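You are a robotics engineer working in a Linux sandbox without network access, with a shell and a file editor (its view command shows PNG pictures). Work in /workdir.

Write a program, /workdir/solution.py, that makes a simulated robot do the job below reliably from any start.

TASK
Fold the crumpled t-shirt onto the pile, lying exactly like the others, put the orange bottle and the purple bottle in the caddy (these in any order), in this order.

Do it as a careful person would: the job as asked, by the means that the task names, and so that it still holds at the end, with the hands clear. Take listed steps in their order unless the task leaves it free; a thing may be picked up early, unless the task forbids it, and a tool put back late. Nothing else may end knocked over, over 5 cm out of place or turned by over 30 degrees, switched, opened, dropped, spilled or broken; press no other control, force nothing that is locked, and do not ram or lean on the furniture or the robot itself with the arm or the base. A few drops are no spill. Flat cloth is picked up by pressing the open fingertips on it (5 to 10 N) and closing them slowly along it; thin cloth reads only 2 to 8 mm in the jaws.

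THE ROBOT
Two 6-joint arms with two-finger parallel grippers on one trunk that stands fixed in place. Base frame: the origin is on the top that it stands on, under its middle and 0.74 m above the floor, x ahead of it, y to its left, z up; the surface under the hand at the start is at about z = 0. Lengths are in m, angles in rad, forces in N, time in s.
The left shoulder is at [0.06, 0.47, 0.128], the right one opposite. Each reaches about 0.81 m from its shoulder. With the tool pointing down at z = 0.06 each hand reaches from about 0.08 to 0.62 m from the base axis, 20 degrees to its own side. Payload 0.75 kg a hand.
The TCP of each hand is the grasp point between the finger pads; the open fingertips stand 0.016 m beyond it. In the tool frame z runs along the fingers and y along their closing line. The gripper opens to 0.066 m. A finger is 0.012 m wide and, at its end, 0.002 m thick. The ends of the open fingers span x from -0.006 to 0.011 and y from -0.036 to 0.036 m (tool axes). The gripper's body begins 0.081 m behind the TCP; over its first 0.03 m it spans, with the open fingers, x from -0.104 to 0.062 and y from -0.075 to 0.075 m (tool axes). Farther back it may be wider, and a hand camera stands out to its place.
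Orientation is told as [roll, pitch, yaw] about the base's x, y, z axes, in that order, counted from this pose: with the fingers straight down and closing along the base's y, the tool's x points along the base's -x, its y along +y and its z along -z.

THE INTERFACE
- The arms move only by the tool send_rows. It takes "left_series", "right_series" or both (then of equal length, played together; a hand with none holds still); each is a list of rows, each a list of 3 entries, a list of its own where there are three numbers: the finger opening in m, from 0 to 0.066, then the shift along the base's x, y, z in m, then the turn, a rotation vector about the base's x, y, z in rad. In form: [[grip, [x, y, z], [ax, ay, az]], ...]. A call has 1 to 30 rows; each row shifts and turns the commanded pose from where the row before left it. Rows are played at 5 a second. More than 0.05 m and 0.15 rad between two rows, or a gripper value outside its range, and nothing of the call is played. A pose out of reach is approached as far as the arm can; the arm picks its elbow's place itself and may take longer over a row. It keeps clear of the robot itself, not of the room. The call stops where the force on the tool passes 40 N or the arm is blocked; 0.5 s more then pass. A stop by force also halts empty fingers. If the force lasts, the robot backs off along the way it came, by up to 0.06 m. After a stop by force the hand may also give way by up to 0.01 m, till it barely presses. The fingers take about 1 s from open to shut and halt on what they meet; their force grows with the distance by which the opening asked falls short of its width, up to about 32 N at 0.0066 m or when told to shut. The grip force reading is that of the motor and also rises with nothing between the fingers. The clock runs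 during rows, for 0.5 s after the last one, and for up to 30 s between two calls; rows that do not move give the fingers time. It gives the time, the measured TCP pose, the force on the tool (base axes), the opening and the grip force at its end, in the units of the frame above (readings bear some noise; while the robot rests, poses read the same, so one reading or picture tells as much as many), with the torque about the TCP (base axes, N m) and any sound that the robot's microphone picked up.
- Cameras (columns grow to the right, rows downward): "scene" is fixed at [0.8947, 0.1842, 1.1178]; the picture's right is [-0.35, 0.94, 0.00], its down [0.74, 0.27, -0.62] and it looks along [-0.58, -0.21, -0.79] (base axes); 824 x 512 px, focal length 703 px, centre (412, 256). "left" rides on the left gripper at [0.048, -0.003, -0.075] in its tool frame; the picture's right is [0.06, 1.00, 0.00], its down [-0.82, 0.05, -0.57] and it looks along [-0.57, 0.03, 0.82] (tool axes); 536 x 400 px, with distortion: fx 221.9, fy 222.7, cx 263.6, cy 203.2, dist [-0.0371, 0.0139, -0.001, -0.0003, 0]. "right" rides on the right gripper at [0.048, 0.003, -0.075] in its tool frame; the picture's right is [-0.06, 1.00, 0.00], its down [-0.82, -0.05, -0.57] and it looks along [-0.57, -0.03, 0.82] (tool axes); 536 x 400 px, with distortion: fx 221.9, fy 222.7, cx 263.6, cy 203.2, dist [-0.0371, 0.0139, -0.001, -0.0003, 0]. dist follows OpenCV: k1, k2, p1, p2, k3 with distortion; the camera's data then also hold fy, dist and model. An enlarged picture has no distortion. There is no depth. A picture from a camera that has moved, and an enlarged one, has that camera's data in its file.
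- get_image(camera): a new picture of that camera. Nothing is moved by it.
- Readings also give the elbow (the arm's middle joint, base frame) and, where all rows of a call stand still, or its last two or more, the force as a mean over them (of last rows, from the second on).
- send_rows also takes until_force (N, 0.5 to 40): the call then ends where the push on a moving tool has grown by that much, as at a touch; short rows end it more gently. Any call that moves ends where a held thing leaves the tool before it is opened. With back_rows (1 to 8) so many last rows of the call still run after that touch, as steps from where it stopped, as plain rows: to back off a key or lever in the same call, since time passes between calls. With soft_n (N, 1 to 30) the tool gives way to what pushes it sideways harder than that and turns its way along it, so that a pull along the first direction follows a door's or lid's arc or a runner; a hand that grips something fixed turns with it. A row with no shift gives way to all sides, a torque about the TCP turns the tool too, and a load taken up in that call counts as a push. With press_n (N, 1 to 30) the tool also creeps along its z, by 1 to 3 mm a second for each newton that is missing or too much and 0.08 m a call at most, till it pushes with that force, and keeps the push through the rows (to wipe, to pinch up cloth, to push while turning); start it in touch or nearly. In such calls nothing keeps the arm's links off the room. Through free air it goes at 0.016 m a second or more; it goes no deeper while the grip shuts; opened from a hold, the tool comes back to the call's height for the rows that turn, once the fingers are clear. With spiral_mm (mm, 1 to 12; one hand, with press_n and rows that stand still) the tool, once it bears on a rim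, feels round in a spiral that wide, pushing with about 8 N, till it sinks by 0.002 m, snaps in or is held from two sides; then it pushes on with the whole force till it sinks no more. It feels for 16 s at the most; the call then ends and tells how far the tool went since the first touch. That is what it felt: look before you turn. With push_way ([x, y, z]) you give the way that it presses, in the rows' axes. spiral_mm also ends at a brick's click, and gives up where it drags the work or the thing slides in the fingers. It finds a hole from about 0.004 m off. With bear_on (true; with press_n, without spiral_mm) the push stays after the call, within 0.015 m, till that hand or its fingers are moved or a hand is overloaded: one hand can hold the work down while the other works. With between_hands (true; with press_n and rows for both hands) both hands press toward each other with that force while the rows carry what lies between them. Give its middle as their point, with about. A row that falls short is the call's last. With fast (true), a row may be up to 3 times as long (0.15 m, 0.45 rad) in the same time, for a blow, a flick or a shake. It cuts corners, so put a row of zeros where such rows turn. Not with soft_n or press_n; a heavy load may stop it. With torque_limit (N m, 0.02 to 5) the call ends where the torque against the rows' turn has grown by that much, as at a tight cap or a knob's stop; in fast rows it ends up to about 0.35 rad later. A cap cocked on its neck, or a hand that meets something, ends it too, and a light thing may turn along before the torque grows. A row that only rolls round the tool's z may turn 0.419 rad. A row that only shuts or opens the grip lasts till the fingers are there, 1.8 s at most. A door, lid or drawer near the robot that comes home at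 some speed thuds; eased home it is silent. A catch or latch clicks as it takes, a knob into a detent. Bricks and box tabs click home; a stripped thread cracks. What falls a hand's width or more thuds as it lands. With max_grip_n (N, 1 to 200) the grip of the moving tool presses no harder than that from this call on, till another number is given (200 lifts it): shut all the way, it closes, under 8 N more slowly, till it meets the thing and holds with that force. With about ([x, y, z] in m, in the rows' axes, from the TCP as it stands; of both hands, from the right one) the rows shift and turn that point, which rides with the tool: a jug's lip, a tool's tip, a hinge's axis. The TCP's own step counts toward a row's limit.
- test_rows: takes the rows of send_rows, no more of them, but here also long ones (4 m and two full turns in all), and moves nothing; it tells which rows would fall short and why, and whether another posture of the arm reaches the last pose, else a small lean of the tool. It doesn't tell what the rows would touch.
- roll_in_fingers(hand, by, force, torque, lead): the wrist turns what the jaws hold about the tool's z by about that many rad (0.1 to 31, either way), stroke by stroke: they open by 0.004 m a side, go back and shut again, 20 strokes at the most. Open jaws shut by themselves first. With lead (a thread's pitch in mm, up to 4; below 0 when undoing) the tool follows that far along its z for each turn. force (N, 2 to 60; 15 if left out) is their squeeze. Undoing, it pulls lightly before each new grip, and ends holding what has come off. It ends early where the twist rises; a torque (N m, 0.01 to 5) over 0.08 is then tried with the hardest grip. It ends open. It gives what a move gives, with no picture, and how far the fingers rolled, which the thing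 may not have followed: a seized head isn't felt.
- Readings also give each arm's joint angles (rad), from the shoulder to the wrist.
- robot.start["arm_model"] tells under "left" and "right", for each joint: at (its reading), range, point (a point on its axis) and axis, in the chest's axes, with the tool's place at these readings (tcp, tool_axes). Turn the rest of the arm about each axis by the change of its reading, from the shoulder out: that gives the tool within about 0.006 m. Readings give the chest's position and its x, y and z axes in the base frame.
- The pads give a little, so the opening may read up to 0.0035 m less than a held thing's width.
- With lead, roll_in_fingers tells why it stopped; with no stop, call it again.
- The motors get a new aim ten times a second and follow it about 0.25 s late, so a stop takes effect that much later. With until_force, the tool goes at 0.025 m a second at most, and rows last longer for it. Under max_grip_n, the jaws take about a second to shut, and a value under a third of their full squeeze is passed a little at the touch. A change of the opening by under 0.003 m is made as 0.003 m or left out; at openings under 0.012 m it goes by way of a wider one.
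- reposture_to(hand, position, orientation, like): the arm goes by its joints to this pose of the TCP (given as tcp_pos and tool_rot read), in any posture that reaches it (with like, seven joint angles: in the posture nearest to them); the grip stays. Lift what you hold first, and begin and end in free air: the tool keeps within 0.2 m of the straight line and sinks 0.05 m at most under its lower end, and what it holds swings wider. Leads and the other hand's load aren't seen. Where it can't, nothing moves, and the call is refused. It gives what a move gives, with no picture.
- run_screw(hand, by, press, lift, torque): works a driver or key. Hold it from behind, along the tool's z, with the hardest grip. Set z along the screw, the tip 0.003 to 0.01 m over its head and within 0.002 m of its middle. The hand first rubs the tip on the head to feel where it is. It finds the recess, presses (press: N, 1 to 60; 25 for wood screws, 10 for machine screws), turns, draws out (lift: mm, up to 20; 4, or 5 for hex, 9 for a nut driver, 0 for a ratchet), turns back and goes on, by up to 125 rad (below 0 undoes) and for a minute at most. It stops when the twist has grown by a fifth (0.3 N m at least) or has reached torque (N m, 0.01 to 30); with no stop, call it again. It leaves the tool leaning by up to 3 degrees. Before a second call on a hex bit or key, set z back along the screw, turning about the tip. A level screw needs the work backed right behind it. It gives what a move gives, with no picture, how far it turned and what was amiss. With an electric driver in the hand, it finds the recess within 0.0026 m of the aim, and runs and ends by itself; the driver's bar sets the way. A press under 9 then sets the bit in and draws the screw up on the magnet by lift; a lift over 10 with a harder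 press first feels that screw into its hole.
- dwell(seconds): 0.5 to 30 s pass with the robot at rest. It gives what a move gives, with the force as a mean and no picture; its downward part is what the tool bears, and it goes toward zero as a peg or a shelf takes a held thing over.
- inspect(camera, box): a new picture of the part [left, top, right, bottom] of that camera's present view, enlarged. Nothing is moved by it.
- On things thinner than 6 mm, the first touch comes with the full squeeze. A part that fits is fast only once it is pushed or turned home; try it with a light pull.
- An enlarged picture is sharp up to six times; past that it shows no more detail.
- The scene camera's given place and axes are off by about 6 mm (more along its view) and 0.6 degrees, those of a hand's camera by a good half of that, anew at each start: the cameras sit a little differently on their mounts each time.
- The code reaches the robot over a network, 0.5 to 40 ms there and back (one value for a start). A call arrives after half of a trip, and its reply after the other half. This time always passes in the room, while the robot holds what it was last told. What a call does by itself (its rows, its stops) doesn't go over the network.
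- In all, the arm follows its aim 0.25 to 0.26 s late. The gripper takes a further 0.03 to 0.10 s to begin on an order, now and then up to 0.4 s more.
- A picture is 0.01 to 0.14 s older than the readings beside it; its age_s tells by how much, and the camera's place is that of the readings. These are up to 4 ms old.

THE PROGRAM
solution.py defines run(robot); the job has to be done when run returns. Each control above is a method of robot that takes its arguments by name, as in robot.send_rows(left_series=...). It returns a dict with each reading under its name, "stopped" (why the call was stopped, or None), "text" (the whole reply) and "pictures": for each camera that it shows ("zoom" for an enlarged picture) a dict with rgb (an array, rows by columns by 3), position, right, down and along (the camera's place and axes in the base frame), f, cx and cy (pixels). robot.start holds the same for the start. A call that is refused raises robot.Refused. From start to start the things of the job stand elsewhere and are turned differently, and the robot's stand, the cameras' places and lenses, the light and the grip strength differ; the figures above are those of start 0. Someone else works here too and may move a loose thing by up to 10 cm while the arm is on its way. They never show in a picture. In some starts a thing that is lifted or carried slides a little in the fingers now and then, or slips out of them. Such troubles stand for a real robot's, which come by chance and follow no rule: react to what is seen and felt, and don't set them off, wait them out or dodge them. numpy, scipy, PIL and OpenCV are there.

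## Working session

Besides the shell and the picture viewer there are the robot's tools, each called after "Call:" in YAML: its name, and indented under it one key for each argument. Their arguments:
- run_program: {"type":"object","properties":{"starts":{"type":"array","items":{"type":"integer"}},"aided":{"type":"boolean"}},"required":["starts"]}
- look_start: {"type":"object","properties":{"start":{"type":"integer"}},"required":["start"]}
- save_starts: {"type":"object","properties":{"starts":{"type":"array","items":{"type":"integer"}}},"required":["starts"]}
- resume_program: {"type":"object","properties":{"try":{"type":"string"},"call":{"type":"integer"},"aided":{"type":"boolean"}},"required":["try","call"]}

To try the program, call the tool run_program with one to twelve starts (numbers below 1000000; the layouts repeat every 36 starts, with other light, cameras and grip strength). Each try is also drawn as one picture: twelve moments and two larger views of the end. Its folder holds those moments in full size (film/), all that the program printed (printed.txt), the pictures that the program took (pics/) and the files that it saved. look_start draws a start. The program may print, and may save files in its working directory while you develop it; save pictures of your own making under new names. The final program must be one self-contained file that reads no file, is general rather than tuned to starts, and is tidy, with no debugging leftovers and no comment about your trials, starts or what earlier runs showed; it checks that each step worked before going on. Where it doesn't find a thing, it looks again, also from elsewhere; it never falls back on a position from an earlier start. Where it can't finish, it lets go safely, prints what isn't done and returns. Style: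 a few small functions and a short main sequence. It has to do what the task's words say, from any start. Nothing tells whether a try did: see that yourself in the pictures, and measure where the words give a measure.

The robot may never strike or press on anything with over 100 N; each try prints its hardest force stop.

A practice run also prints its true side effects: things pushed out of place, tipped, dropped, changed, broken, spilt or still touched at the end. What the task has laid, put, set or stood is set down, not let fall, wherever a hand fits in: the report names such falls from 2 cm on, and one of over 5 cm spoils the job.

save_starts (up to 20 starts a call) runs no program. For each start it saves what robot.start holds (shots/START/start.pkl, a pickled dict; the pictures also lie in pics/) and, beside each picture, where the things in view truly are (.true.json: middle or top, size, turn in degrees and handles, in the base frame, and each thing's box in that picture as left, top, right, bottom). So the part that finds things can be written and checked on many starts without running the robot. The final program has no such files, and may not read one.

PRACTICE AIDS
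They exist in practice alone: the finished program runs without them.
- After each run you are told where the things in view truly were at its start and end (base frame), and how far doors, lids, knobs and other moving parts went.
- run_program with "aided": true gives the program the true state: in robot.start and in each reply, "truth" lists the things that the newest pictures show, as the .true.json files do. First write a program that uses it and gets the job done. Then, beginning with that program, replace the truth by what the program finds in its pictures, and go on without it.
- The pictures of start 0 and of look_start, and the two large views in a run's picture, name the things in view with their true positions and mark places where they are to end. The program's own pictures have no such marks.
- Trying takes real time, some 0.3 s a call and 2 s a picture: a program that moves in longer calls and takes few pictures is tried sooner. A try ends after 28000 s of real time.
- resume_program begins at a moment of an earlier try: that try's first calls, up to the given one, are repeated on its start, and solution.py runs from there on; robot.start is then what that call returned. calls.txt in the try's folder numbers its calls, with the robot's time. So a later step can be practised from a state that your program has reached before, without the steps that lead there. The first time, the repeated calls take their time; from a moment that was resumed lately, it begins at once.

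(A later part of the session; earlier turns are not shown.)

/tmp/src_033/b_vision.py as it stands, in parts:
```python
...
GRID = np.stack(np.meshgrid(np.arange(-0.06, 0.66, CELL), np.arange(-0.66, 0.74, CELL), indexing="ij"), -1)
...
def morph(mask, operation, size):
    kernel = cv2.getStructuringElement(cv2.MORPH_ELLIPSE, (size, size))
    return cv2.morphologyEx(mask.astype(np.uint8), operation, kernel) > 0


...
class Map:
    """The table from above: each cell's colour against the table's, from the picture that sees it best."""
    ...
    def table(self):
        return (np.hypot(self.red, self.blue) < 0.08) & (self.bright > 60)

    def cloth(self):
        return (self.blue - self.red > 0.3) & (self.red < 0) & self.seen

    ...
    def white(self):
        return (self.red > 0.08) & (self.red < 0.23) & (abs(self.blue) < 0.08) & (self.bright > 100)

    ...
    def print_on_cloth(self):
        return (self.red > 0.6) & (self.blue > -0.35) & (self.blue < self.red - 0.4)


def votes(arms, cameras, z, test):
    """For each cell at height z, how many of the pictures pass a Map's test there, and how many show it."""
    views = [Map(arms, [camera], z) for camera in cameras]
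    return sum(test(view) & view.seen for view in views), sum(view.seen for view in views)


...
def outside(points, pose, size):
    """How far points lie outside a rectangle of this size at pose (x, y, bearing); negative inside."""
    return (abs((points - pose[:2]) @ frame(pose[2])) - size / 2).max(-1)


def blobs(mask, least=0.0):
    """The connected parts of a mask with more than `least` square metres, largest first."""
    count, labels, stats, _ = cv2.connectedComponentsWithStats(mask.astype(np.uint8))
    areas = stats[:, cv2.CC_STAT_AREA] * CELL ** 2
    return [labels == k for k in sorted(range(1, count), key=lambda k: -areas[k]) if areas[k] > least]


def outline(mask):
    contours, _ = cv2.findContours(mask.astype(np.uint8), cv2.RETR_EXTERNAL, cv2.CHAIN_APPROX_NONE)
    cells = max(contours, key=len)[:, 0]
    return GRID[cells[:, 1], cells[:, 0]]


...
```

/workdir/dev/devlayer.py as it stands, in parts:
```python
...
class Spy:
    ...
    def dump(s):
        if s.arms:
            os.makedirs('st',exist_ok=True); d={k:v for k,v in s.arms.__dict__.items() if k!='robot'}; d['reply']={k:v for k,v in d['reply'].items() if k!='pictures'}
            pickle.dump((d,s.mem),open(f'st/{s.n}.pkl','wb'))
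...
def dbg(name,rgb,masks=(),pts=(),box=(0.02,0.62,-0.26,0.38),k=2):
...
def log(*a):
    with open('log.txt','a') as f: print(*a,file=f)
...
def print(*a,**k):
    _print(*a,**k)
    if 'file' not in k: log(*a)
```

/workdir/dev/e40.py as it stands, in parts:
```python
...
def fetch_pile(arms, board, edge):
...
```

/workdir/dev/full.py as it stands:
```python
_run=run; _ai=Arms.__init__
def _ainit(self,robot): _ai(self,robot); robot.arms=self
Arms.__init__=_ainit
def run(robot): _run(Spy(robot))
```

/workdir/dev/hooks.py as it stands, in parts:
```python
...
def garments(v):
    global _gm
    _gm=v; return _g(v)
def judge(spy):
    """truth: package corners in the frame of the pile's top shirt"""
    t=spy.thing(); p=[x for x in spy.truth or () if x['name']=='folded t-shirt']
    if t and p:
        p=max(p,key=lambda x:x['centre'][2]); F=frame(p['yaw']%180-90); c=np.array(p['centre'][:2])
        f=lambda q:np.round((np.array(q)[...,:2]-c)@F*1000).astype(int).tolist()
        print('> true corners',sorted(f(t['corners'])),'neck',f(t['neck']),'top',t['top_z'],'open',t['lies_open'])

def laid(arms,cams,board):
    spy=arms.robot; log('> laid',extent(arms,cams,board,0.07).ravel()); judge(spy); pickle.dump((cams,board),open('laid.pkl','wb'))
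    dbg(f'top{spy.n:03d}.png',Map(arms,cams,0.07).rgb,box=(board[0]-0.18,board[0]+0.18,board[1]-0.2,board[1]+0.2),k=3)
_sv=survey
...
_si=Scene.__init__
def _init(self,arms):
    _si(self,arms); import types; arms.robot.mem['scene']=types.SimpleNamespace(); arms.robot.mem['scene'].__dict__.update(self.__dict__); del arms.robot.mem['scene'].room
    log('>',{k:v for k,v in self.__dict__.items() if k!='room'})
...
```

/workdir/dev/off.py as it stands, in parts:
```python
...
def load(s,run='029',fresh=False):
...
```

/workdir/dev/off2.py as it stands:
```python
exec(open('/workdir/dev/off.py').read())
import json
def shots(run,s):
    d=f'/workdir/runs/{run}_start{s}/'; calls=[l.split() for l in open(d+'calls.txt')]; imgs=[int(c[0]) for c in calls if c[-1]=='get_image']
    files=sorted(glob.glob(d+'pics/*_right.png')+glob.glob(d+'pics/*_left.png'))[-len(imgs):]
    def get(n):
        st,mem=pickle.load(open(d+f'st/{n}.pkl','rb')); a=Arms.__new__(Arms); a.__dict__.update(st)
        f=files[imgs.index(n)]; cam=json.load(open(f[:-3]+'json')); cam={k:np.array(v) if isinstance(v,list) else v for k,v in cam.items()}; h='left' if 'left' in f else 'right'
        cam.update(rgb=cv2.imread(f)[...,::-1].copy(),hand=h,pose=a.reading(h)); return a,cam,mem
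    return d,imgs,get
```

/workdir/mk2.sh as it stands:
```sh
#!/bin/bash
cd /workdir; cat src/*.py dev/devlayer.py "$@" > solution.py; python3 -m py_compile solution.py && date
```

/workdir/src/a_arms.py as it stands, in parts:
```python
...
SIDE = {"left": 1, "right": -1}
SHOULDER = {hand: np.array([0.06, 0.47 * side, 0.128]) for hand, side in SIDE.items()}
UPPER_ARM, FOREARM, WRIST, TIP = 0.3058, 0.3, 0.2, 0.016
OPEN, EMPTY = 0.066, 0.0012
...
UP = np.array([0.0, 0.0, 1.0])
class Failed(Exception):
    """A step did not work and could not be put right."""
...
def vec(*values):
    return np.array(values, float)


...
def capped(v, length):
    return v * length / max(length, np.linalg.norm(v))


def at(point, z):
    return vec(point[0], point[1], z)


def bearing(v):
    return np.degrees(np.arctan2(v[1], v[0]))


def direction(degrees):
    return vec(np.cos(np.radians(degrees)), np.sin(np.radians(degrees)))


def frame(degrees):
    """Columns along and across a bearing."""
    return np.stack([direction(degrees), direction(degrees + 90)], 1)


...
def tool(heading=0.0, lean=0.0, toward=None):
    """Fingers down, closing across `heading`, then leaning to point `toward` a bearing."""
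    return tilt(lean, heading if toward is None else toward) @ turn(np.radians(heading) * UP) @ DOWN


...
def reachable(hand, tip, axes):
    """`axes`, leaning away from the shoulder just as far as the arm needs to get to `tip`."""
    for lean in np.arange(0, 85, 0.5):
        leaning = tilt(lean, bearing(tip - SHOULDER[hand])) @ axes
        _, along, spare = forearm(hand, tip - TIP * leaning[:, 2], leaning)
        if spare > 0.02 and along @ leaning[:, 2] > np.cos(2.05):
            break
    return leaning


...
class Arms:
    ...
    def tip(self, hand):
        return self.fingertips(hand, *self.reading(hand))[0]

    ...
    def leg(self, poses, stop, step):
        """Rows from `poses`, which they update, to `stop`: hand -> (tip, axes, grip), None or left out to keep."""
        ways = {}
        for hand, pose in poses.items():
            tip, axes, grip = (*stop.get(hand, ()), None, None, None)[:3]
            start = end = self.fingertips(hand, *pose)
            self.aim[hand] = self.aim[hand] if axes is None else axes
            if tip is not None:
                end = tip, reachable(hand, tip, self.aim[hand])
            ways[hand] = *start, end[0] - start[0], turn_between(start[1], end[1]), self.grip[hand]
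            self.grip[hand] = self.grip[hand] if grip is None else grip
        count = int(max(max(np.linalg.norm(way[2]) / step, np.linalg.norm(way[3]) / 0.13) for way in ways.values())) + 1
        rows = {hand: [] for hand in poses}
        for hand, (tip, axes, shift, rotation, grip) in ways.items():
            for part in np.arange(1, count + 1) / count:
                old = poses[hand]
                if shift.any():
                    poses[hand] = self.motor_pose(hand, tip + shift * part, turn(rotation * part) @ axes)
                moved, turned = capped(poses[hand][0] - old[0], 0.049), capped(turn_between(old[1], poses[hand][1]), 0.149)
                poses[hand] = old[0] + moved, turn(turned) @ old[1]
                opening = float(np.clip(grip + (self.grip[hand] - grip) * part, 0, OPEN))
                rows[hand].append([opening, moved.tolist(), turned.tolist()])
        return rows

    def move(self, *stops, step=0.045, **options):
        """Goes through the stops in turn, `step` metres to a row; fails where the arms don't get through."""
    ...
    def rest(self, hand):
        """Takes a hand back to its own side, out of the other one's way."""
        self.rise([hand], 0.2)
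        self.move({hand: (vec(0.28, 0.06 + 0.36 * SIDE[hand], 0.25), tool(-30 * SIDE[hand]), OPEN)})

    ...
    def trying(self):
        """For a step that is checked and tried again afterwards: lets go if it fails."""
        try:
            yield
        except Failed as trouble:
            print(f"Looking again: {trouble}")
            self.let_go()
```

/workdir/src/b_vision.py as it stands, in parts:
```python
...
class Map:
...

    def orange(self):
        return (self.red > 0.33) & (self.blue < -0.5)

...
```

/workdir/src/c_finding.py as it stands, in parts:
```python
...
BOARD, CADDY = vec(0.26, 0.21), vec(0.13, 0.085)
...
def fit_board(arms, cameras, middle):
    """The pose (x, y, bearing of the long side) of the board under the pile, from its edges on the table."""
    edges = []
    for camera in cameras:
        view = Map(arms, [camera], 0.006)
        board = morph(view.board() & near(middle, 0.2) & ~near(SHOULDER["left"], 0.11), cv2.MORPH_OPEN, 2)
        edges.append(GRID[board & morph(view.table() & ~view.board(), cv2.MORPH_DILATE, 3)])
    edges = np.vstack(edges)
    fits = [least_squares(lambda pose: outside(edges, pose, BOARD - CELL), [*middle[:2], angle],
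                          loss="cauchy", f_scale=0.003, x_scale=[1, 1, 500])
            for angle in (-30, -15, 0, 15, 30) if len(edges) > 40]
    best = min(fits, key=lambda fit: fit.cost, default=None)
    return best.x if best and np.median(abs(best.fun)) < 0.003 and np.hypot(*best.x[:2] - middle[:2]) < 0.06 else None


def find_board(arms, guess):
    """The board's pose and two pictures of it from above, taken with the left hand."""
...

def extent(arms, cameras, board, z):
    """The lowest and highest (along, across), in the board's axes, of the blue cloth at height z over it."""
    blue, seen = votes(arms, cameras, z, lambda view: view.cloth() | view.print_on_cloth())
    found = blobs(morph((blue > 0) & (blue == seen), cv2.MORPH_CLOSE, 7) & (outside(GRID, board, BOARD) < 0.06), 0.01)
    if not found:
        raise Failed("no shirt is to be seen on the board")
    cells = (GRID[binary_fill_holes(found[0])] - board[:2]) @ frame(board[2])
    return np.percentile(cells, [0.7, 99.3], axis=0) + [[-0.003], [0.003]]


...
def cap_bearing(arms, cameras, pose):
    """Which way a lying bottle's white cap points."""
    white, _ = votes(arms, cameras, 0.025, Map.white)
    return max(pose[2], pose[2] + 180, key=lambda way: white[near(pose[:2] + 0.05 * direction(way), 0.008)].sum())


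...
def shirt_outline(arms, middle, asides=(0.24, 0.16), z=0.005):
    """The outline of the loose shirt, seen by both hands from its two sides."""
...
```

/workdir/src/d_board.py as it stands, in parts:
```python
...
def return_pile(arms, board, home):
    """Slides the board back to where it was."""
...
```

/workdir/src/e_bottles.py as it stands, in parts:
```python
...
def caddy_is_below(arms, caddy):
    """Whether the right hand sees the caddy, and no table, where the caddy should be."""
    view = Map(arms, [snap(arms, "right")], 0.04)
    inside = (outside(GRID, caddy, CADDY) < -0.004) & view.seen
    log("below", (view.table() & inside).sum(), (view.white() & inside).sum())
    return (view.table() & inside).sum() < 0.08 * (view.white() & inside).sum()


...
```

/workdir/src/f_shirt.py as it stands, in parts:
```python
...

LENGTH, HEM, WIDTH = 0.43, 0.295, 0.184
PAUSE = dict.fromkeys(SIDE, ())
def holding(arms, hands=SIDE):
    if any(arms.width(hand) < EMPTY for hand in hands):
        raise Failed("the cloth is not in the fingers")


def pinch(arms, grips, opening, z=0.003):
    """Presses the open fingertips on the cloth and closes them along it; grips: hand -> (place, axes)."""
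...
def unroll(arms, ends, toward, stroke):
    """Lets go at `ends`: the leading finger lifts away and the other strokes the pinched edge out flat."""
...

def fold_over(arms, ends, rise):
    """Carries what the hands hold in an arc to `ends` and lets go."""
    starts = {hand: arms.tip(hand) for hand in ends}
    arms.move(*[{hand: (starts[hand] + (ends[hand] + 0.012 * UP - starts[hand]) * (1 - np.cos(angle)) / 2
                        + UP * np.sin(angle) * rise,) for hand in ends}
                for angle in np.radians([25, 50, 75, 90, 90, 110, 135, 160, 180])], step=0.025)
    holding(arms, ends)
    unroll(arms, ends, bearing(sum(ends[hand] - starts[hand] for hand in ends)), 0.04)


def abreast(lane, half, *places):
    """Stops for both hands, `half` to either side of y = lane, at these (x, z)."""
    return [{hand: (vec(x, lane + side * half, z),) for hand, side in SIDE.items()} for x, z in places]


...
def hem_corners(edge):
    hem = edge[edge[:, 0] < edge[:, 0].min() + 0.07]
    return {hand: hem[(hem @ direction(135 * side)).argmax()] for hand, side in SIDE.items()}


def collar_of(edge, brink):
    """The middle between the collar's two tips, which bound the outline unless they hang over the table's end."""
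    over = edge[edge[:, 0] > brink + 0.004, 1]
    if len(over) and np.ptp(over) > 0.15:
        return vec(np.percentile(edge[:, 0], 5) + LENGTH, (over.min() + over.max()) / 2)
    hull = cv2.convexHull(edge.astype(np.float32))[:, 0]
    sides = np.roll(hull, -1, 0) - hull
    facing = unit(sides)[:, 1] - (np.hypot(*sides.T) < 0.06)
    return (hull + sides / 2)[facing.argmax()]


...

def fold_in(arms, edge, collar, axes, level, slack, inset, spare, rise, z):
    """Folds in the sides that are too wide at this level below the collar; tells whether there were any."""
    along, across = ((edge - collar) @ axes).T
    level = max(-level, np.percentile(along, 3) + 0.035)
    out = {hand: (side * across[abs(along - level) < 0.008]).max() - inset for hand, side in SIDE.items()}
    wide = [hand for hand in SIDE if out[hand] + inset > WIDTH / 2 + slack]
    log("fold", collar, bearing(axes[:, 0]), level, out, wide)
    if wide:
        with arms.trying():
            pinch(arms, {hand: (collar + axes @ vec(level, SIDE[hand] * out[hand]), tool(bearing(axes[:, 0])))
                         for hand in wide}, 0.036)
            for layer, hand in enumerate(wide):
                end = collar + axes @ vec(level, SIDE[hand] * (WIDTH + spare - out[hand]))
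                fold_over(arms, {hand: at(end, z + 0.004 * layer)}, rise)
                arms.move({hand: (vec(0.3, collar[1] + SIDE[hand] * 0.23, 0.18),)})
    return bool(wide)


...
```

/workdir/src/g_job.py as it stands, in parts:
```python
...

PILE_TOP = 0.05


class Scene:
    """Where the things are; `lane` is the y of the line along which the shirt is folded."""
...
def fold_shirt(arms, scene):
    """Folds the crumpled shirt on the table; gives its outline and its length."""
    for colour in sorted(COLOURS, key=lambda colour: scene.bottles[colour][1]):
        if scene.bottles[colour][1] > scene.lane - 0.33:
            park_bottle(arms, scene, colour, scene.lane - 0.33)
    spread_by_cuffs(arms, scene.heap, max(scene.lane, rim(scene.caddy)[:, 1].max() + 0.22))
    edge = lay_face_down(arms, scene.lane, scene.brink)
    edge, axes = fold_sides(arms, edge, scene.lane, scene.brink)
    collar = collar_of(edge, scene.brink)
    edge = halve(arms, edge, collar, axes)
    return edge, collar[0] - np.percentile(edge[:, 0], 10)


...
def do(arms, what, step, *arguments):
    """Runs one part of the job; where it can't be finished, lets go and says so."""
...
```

View /workdir/view/m.png

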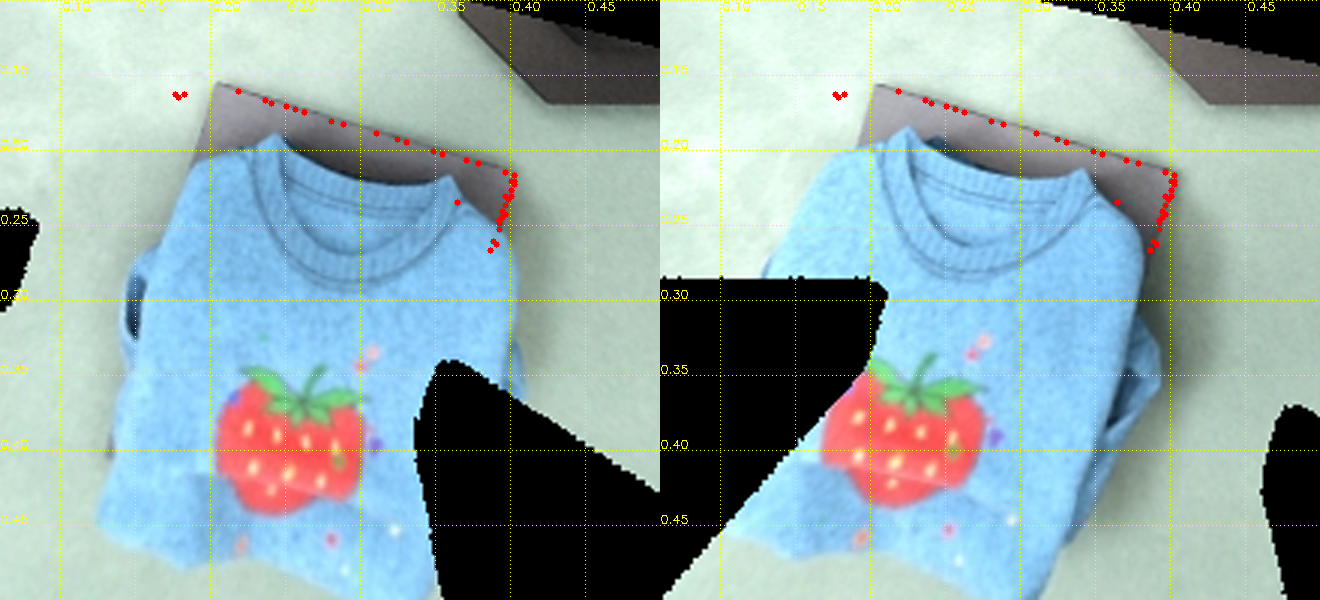

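```bash
cd /workdir && cp -r src /tmp/src_040 && python3 - <<'E'
import re
def sub(f,a,b):
    s=open(f).read(); assert s.count(a)==1,(f,a,s.count(a)); open(f,'w').write(s.replace(a,b))
A='src/a_arms.py'
sub(A,'''        if spare > 0.02 and along @ leaning[:, 2] > np.cos(2.05):''','''        if (spare > 0.02 and along @ leaning[:, 2] > np.cos(2.05)) or leaning[2, 2] > -0.2:''')
sub(A,'''                end = tip, reachable(hand, tip, self.aim[hand])''','''                tip = SHOULDER[hand] + capped(tip - SHOULDER[hand], REACH)
                end = tip, reachable(hand, tip, self.aim[hand])''')
sub(A,'''UPPER_ARM, FOREARM, WRIST, TIP = 0.3058, 0.3, 0.2, 0.016''','''UPPER_ARM, FOREARM, WRIST, TIP, REACH = 0.3058, 0.3, 0.2, 0.016, 0.787''')
sub(A,'''        self.rise([hand], 0.2)
''','''        self.rise([hand], 0.17)
''')
C='src/c_finding.py'
sub(C,'''    best = min(fits, key=lambda fit: fit.cost, default=None)''','''    best = min((fit for fit in fits if abs(fit.x[2]) < 45), key=lambda fit: fit.cost, default=None)''')
sub(C,'''    white, _ = votes(arms, cameras, 0.025, Map.white)''','''    white, _ = votes(arms, cameras, 0.025, lambda view: view.white() | view.glare())''')
sub(C,'''def extent(arms, cameras, board, z):
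    """The lowest and highest (along, across), in the board's axes, of the blue cloth at height z over it."""
    blue, seen = votes(arms, cameras, z, lambda view: view.cloth() | view.print_on_cloth())
    found = blobs(morph((blue > 0) & (blue == seen), cv2.MORPH_CLOSE, 7) & (outside(GRID, board, BOARD) < 0.06), 0.01)
    if not found:
        raise Failed("no shirt is to be seen on the board")
    cells = (GRID[binary_fill_holes(found[0])] - board[:2]) @ frame(board[2])
    return np.percentile(cells, [0.7, 99.3], axis=0) + [[-0.003], [0.003]]
''','''def top_shirt(arms, cameras, board, z):
    """The outline of the cloth on the board, taken to be at height z, and the middle of its print."""
    view = Map(arms, cameras, z)
    for shirt in garments(view):
        if outside(GRID[shirt].mean(0), board, BOARD) < 0:
            prints = blobs(view.print_on_cloth() & shirt, 0.001)
            return outline(shirt), GRID[prints[0]].mean(0) if prints else None
    raise Failed("no shirt is to be seen on the board")


def bounds(points, pose):
    """The lowest and the highest (along, across) of points, in the axes of a pose."""
    local = (points - pose[:2]) @ frame(pose[2])
    return np.array([local.min(0), local.max(0)])
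''')
B='src/b_vision.py'
sub(B,'''    def orange(self):''','''    def glare(self):
        return self.rgb[..., 0] > 249

    def orange(self):''')
Bo='src/e_bottles.py'
sub(Bo,'''    log("below", (view.table() & inside).sum(), (view.white() & inside).sum())
    return (view.table() & inside).sum() < 0.08 * (view.white() & inside).sum()''','''    table, white = view.table() & ~view.glare(), view.white() | view.glare()
    log("below", table[inside].sum(), white[inside].sum())
    return table[inside].sum() < 0.18 * white[inside].sum()''')
s=open('src/f_shirt.py').read()
i=s.index('def fold_over'); j=s.index('def abreast')
s=s[:i]+'''def carry_over(arms, ends, path):
    """Carries what the hands hold to `ends` along a path of (part of the way, height over it)."""
    starts = {hand: arms.tip(hand) for hand in ends}
    arms.move(*[{hand: (starts[hand] + (ends[hand] - starts[hand]) * part + UP * height,) for hand in ends}
                for part, height in path], step=0.025)
    holding(arms, ends)


'''+s[j:]
i=s.index('def fold_in')
s=s[:i]+'''def fold_in(arms, hand, grip, end, axes, rise):
    """Folds one side of the shirt in, from `grip` to `end`, with the other hand out of the way."""
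    arms.rest("left" if hand == "right" else "right")
    pinch(arms, {hand: (grip, tool(bearing(axes[:, 0])))}, 0.036)
    arc = np.radians([25, 50, 75, 90, 90, 110, 135, 160, 180])
    carry_over(arms, {hand: end + 0.012 * UP}, zip((1 - np.cos(arc)) / 2, rise * np.sin(arc)))
    unroll(arms, {hand: end}, bearing(end[:2] - grip), 0.04)


def fold_sides(arms, edge, lane, brink):
    """Folds the sleeves in, then the corners of the hem if they did not follow; gives the strip's outline."""
    foot, collar = sum(hem_corners(edge).values()) / 2, collar_of(edge, brink)
    sleeve, hem = (0.125, 0.125, 0.012, 0.2, 0.09, 0.022), (LENGTH, 0.095, 0.006, 0.17, 0.05, 0.013)
    for level, allowed, inset, width, rise, z in (sleeve, sleeve, hem, hem):
        for hand, side in SIDE.items():
            axes = frame(bearing(collar - foot))
            along, across = ((edge - collar) @ axes).T
            line = max(-level, np.percentile(along, 3) + 0.035)
            out = (side * across[abs(along - line) < 0.008]).max()
            log("fold", hand, collar, bearing(axes[:, 0]), line, out)
            if out > allowed:
                grip, end = (collar + axes @ vec(line, side * y) for y in (out - inset, width - out + inset))
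                with arms.trying():
                    fold_in(arms, hand, grip, at(end, z), axes, rise)
                edge = shirt_outline(arms, vec(0.31, lane))
                collar = collar if overhangs(edge, brink) else collar_of(edge, brink)
    if np.ptp(edge @ axes[:, 1]) > WIDTH + 0.05:
        raise Failed("the sides do not stay folded in")
    return edge, collar


def end_corners(edge, toward, inset):
    """Two places just inside the end of the shirt that lies `toward` a bearing, `inset` from its sides."""
    out, across = (edge @ frame(toward)).T
    end = across[out > np.percentile(out, 95) - 0.035]
    middle, half = (end.max() + end.min()) / 2, max(np.ptp(end) / 2 - inset, 0.064)
    places = [frame(toward) @ vec(out[abs(across - y) < 0.012].max() - 0.012, y) for y in (middle + half, middle - half)]
    return dict(zip(SIDE, sorted(places, key=lambda place: -place[1]))), half


def halve(arms, edge, collar):
    """Folds the hem over towards the shoulders; gives the outline of the folded shirt."""
    for _ in range(3):
        corners, half = end_corners(edge, 180, 0.016)
        grips = {hand: np.maximum(corner, (0.11, -1)) for hand, corner in corners.items()}
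        chest = edge[abs(edge[:, 0] - collar[0] + 0.1) < 0.03, 1]
        goal = vec(collar[0] - 0.06, (chest.min() + chest.max()) / 2)
        axes = frame(bearing(goal - sum(corners.values()) / 2))
        with arms.trying():
            pinch(arms, {hand: (grips[hand], tool(-90 * side, 25)) for hand, side in SIDE.items()}, 0.04, 0.007)
            ends = {hand: at(goal + axes @ vec(corners[hand][0] - grips[hand][0], side * half), 0.03)
                    for hand, side in SIDE.items()}
            carry_over(arms, ends, [(0.38, 0.125), (0.55, 0.125), (1, 0)])
            arms.move({hand: (ends[hand] - 0.004 * UP,) for hand in SIDE}, dict.fromkeys(SIDE, (None, None, 0.04)))
        edge = shirt_outline(arms, vec(0.36, collar[1]), z=0.012)
        if collar[0] - edge[:, 0].min() < LENGTH / 2 + 0.05:
            return edge
    raise Failed("the shirt does not stay folded in half")


def lift_by_fold(arms, edge, toward, z):
    """Lifts the folded shirt off height z by the corners of its fold, which lies `toward` a bearing."""
    grips, half = end_corners(edge, toward, 0.02)
    headings = {hand: (toward + 90) % 180 - 90 - 90 * side for hand, side in SIDE.items()}
    if np.hypot(*grips["right"] - SHOULDER["right"][:2]) > 0.65:
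        headings["right"] = bearing(grips["right"] - SHOULDER["right"][:2])
    pinch(arms, {hand: (grips[hand], tool(headings[hand], 24)) for hand in SIDE}, 0.045, z + 0.009)
    arms.move(*[{hand: (at(grips[hand] - back * direction(toward), height),) for hand in SIDE} for back, height in
                ((0.025, z + 0.07), (0.07, z + 0.16), (0.12, z + 0.23), (0.13, PILE_TOP + 0.27))], step=0.03)
    holding(arms)
    return half


def lay_on_pile(arms, half, length, pile, slack=0.0):
    """Lays the shirt, which hangs by its fold from hands `half` to either side, on the pile, collar first."""
    def stop(along, up, half=half):
        return {hand: (at(pile[:2] + frame(pile[2]) @ vec(along, side * half), PILE_TOP + up),
                       tool(pile[2] - 90 * side, 24 + 600 * slack)) for hand, side in SIDE.items()}

    end = length / 2 - 0.035
    arms.move(stop(-0.122, 0.265, half - slack), PAUSE, PAUSE, step=0.03)
    holding(arms)
    arms.move(stop(-0.122, 0.23, half - slack),
              *[stop(end - back, up, half - slack) for back, up in ((0.18, 0.205), (0.125, 0.15), (0.065, 0.095))], step=0.025)
    arms.move(stop(end - 0.022, 0.048), stop(end, 0.028), step=0.02)
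    unroll(arms, {hand: place for hand, (place, _) in stop(end, 0.028).items()}, pile[2], 0.03)
'''
s=s.replace('LENGTH, HEM, WIDTH = 0.43, 0.295, 0.184','LENGTH, HEM, WIDTH, PILE_TOP = 0.43, 0.295, 0.189, 0.05')
s=s.replace('''def collar_of(edge, brink):
    """The middle between the collar's two tips, which bound the outline unless they hang over the table's end."""
    over = edge[edge[:, 0] > brink + 0.004, 1]
    if len(over) and np.ptp(over) > 0.15:
''','''def overhangs(edge, brink):
    """Whether the shoulders hang over the table's end."""
    over = edge[edge[:, 0] > brink + 0.004, 1]
    return len(over) > 0 and np.ptp(over) > 0.15


def collar_of(edge, brink):
    """The middle between the collar's two tips, which bound the outline unless they hang over the table's end."""
    if overhangs(edge, brink):
        over = edge[edge[:, 0] > brink + 0.004, 1]
''')
open('src/f_shirt.py','w').write(s)
s=open('src/g_job.py').read()
s=s.replace('PILE_TOP = 0.05\n\n\n','')
i=s.index('    edge, axes = fold_sides'); j=s.index('def do(')
s=s[:i]+'''    edge, collar = fold_sides(arms, edge, scene.lane, scene.brink)
    edge = halve(arms, edge, collar)
    collar = collar if overhangs(edge, scene.brink) else collar_of(edge, scene.brink)
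    return edge, collar[0] - np.percentile(edge[:, 0], 10)


def stack(arms, edge, length, board, cameras):
    """Lays the folded shirt on the pile, and again till its edges and its print lie like those under it."""
    model, model_print = top_shirt(arms, cameras, board, PILE_TOP - 0.005)
    pile = board + (*frame(board[2]) @ bounds(model, board).mean(0), 0)
    fold, z = 180, 0
    log("> lay", length, pile, bounds(model, pile).ravel(), (model_print - pile[:2]) @ frame(pile[2]))
    for attempt in range(2):
        with arms.trying():
            lay_on_pile(arms, lift_by_fold(arms, edge, fold, z), length, pile, SLACK[attempt])
        arms.rest("right")
        _, cameras = find_board(arms, board)
        edge, its_print = top_shirt(arms, cameras, board, PILE_TOP + 0.02)
        log("> laid", SLACK[attempt], bounds(edge, pile).ravel(), (its_print - pile[:2]) @ frame(pile[2]))
        laid(arms, cameras, pile)
        fold, z = pile[2], PILE_TOP


def shirt_onto_pile(arms, scene):
    """Folds the shirt and lays it on the pile, which is slid within reach of both hands for that, and back."""
    edge, length = fold_shirt(arms, scene)
    arms.rest("right")
    home, _ = find_board(arms, vec(*scene.pile, 0))
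    board, cameras = fetch_pile(arms, home, edge)
    do(arms, "laying the shirt neatly on the pile", stack, edge, length, board, cameras)
    arms.rest("right")
    return_pile(arms, find_board(arms, board)[0], home)


'''+s[j:]
open('src/g_job.py','w').write(s)
H='dev/hooks.py'
sub(H,'''print('> true corners',sorted(f(t['corners'])),'neck',f(t['neck']),'top',t['top_z'],'open',t['lies_open'])''','''log('> true corners',sorted(f(t['corners'])),'neck',f(t['neck']),'hem',[f(q)+[int(q[2]*1000)] for q in t['own_corners'][:2]],'top',t['top_z'],'open',t['lies_open'])''')
sub(H,'''spy=arms.robot; log('> laid',extent(arms,cams,board,0.07).ravel()); judge(spy); pickle.dump((cams,board),open('laid.pkl','wb'))
    dbg(f'top{spy.n:03d}.png',''','''spy=arms.robot; judge(spy); pickle.dump((cams,board),open(f'laid{spy.n:03d}.pkl','wb'))
    dbg(f'laid{spy.n:03d}.png',''')
sub(H,'''    _si(self,arms); import types;''','''    global SLACK; SLACK=[(0,0.011),(0.011,0)][int(arms.robot.start['left_tcp_pos'][0]*1e4)%2]
    _si(self,arms); import types;''')
E
cat > /tmp/t5.py <<'E'
exec(open('/workdir/dev/off2.py').read())
import re
for s in (0,2,4,6,12,17,20,23,25,31,33):
    d,imgs,get=shots('040',s); cams,board=pickle.load(open(d+'laid.pkl','rb')); L=open(d+'log.txt').read().split('\n')
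    i=[k for k,l in enumerate(L) if l.startswith('> lay')][0]; n=int(re.match(r'\[(\d+)',L[i-1])[1])+1
    b0=np.array(re.findall(r'-?[\d.]+',L[i])[1:4],float)
    a=get(n)[0]; pre=[get(n-2)[1],get(n)[1]]
    m,mp=top_shirt(a,pre,b0,0.045); pile=b0+(*frame(b0[2])@bounds(m,b0).mean(0),0)
    e,p=top_shirt(a,cams,b0,0.07)
    print(s,bounds(m,b0).ravel(),(mp-pile[:2])@frame(pile[2]),'|',bounds(e,pile).ravel(),(p-pile[:2])@frame(pile[2]), end_corners(e,pile[2],0.02)[1].round(3))
E
python3 /tmp/t5.py
```

```text
0 [-0.114 -0.091  0.109  0.095] [0.072 0.002] | [-0.128 -0.112  0.12   0.116] [0.043 0.005] 0.078
2 [-0.112 -0.092  0.11   0.094] [0.071 0.002] | [-0.126 -0.118  0.129  0.118] [0.045 0.013] 0.082
4 [-0.114 -0.09   0.108  0.095] [0.072 0.002] | [-0.127 -0.108  0.136  0.109] [ 0.047 -0.004] 0.078
6 [-0.113 -0.092  0.109  0.094] [0.072 0.002] | [-0.121 -0.117  0.13   0.122] [ 0.054 -0.004] 0.075
12 [-0.114 -0.089  0.105  0.095] [0.071 0.001] | [-0.12  -0.111  0.133  0.092] [ 0.047 -0.009] 0.072
17 [-0.111 -0.09   0.108  0.095] [0.071 0.002] | [-0.12  -0.107  0.131  0.096] [0.049 0.001] 0.071
20 [-0.116 -0.104  0.111  0.084] [0.072 0.006] | [-0.121 -0.112  0.135  0.107] [0.05 0.  ] 0.071
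23 [-0.113 -0.092  0.111  0.096] [0.072 0.002] | [-0.134 -0.119  0.123  0.101] [ 0.031 -0.003] 0.069
25 [-0.114 -0.088  0.107  0.096] [0.071 0.002] | [-0.121 -0.105  0.136  0.109] [ 0.041 -0.   ] 0.074
31 [-0.112 -0.09   0.11   0.095] [0.072 0.001] | [-0.118 -0.107  0.138  0.104] [ 0.066 -0.009] 0.066
33 [-0.115 -0.091  0.111  0.095] [0.072 0.002] | [-0.118 -0.111  0.157  0.113] [ 0.057 -0.001] 0.073
```

```bash
cd /workdir && sed -i 's/top_shirt(arms, cameras, board, PILE_TOP + 0.02)/top_shirt(arms, cameras, board, PILE_TOP + 0.03)/' src/g_job.py && ./mk2.sh dev/hooks.py dev/full.py && python3 -m pyflakes solution.py 2>/dev/null | head; grep -n 'fold_over\|near_corners\|extent(' solution.py
```

```text
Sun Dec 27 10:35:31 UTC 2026
```

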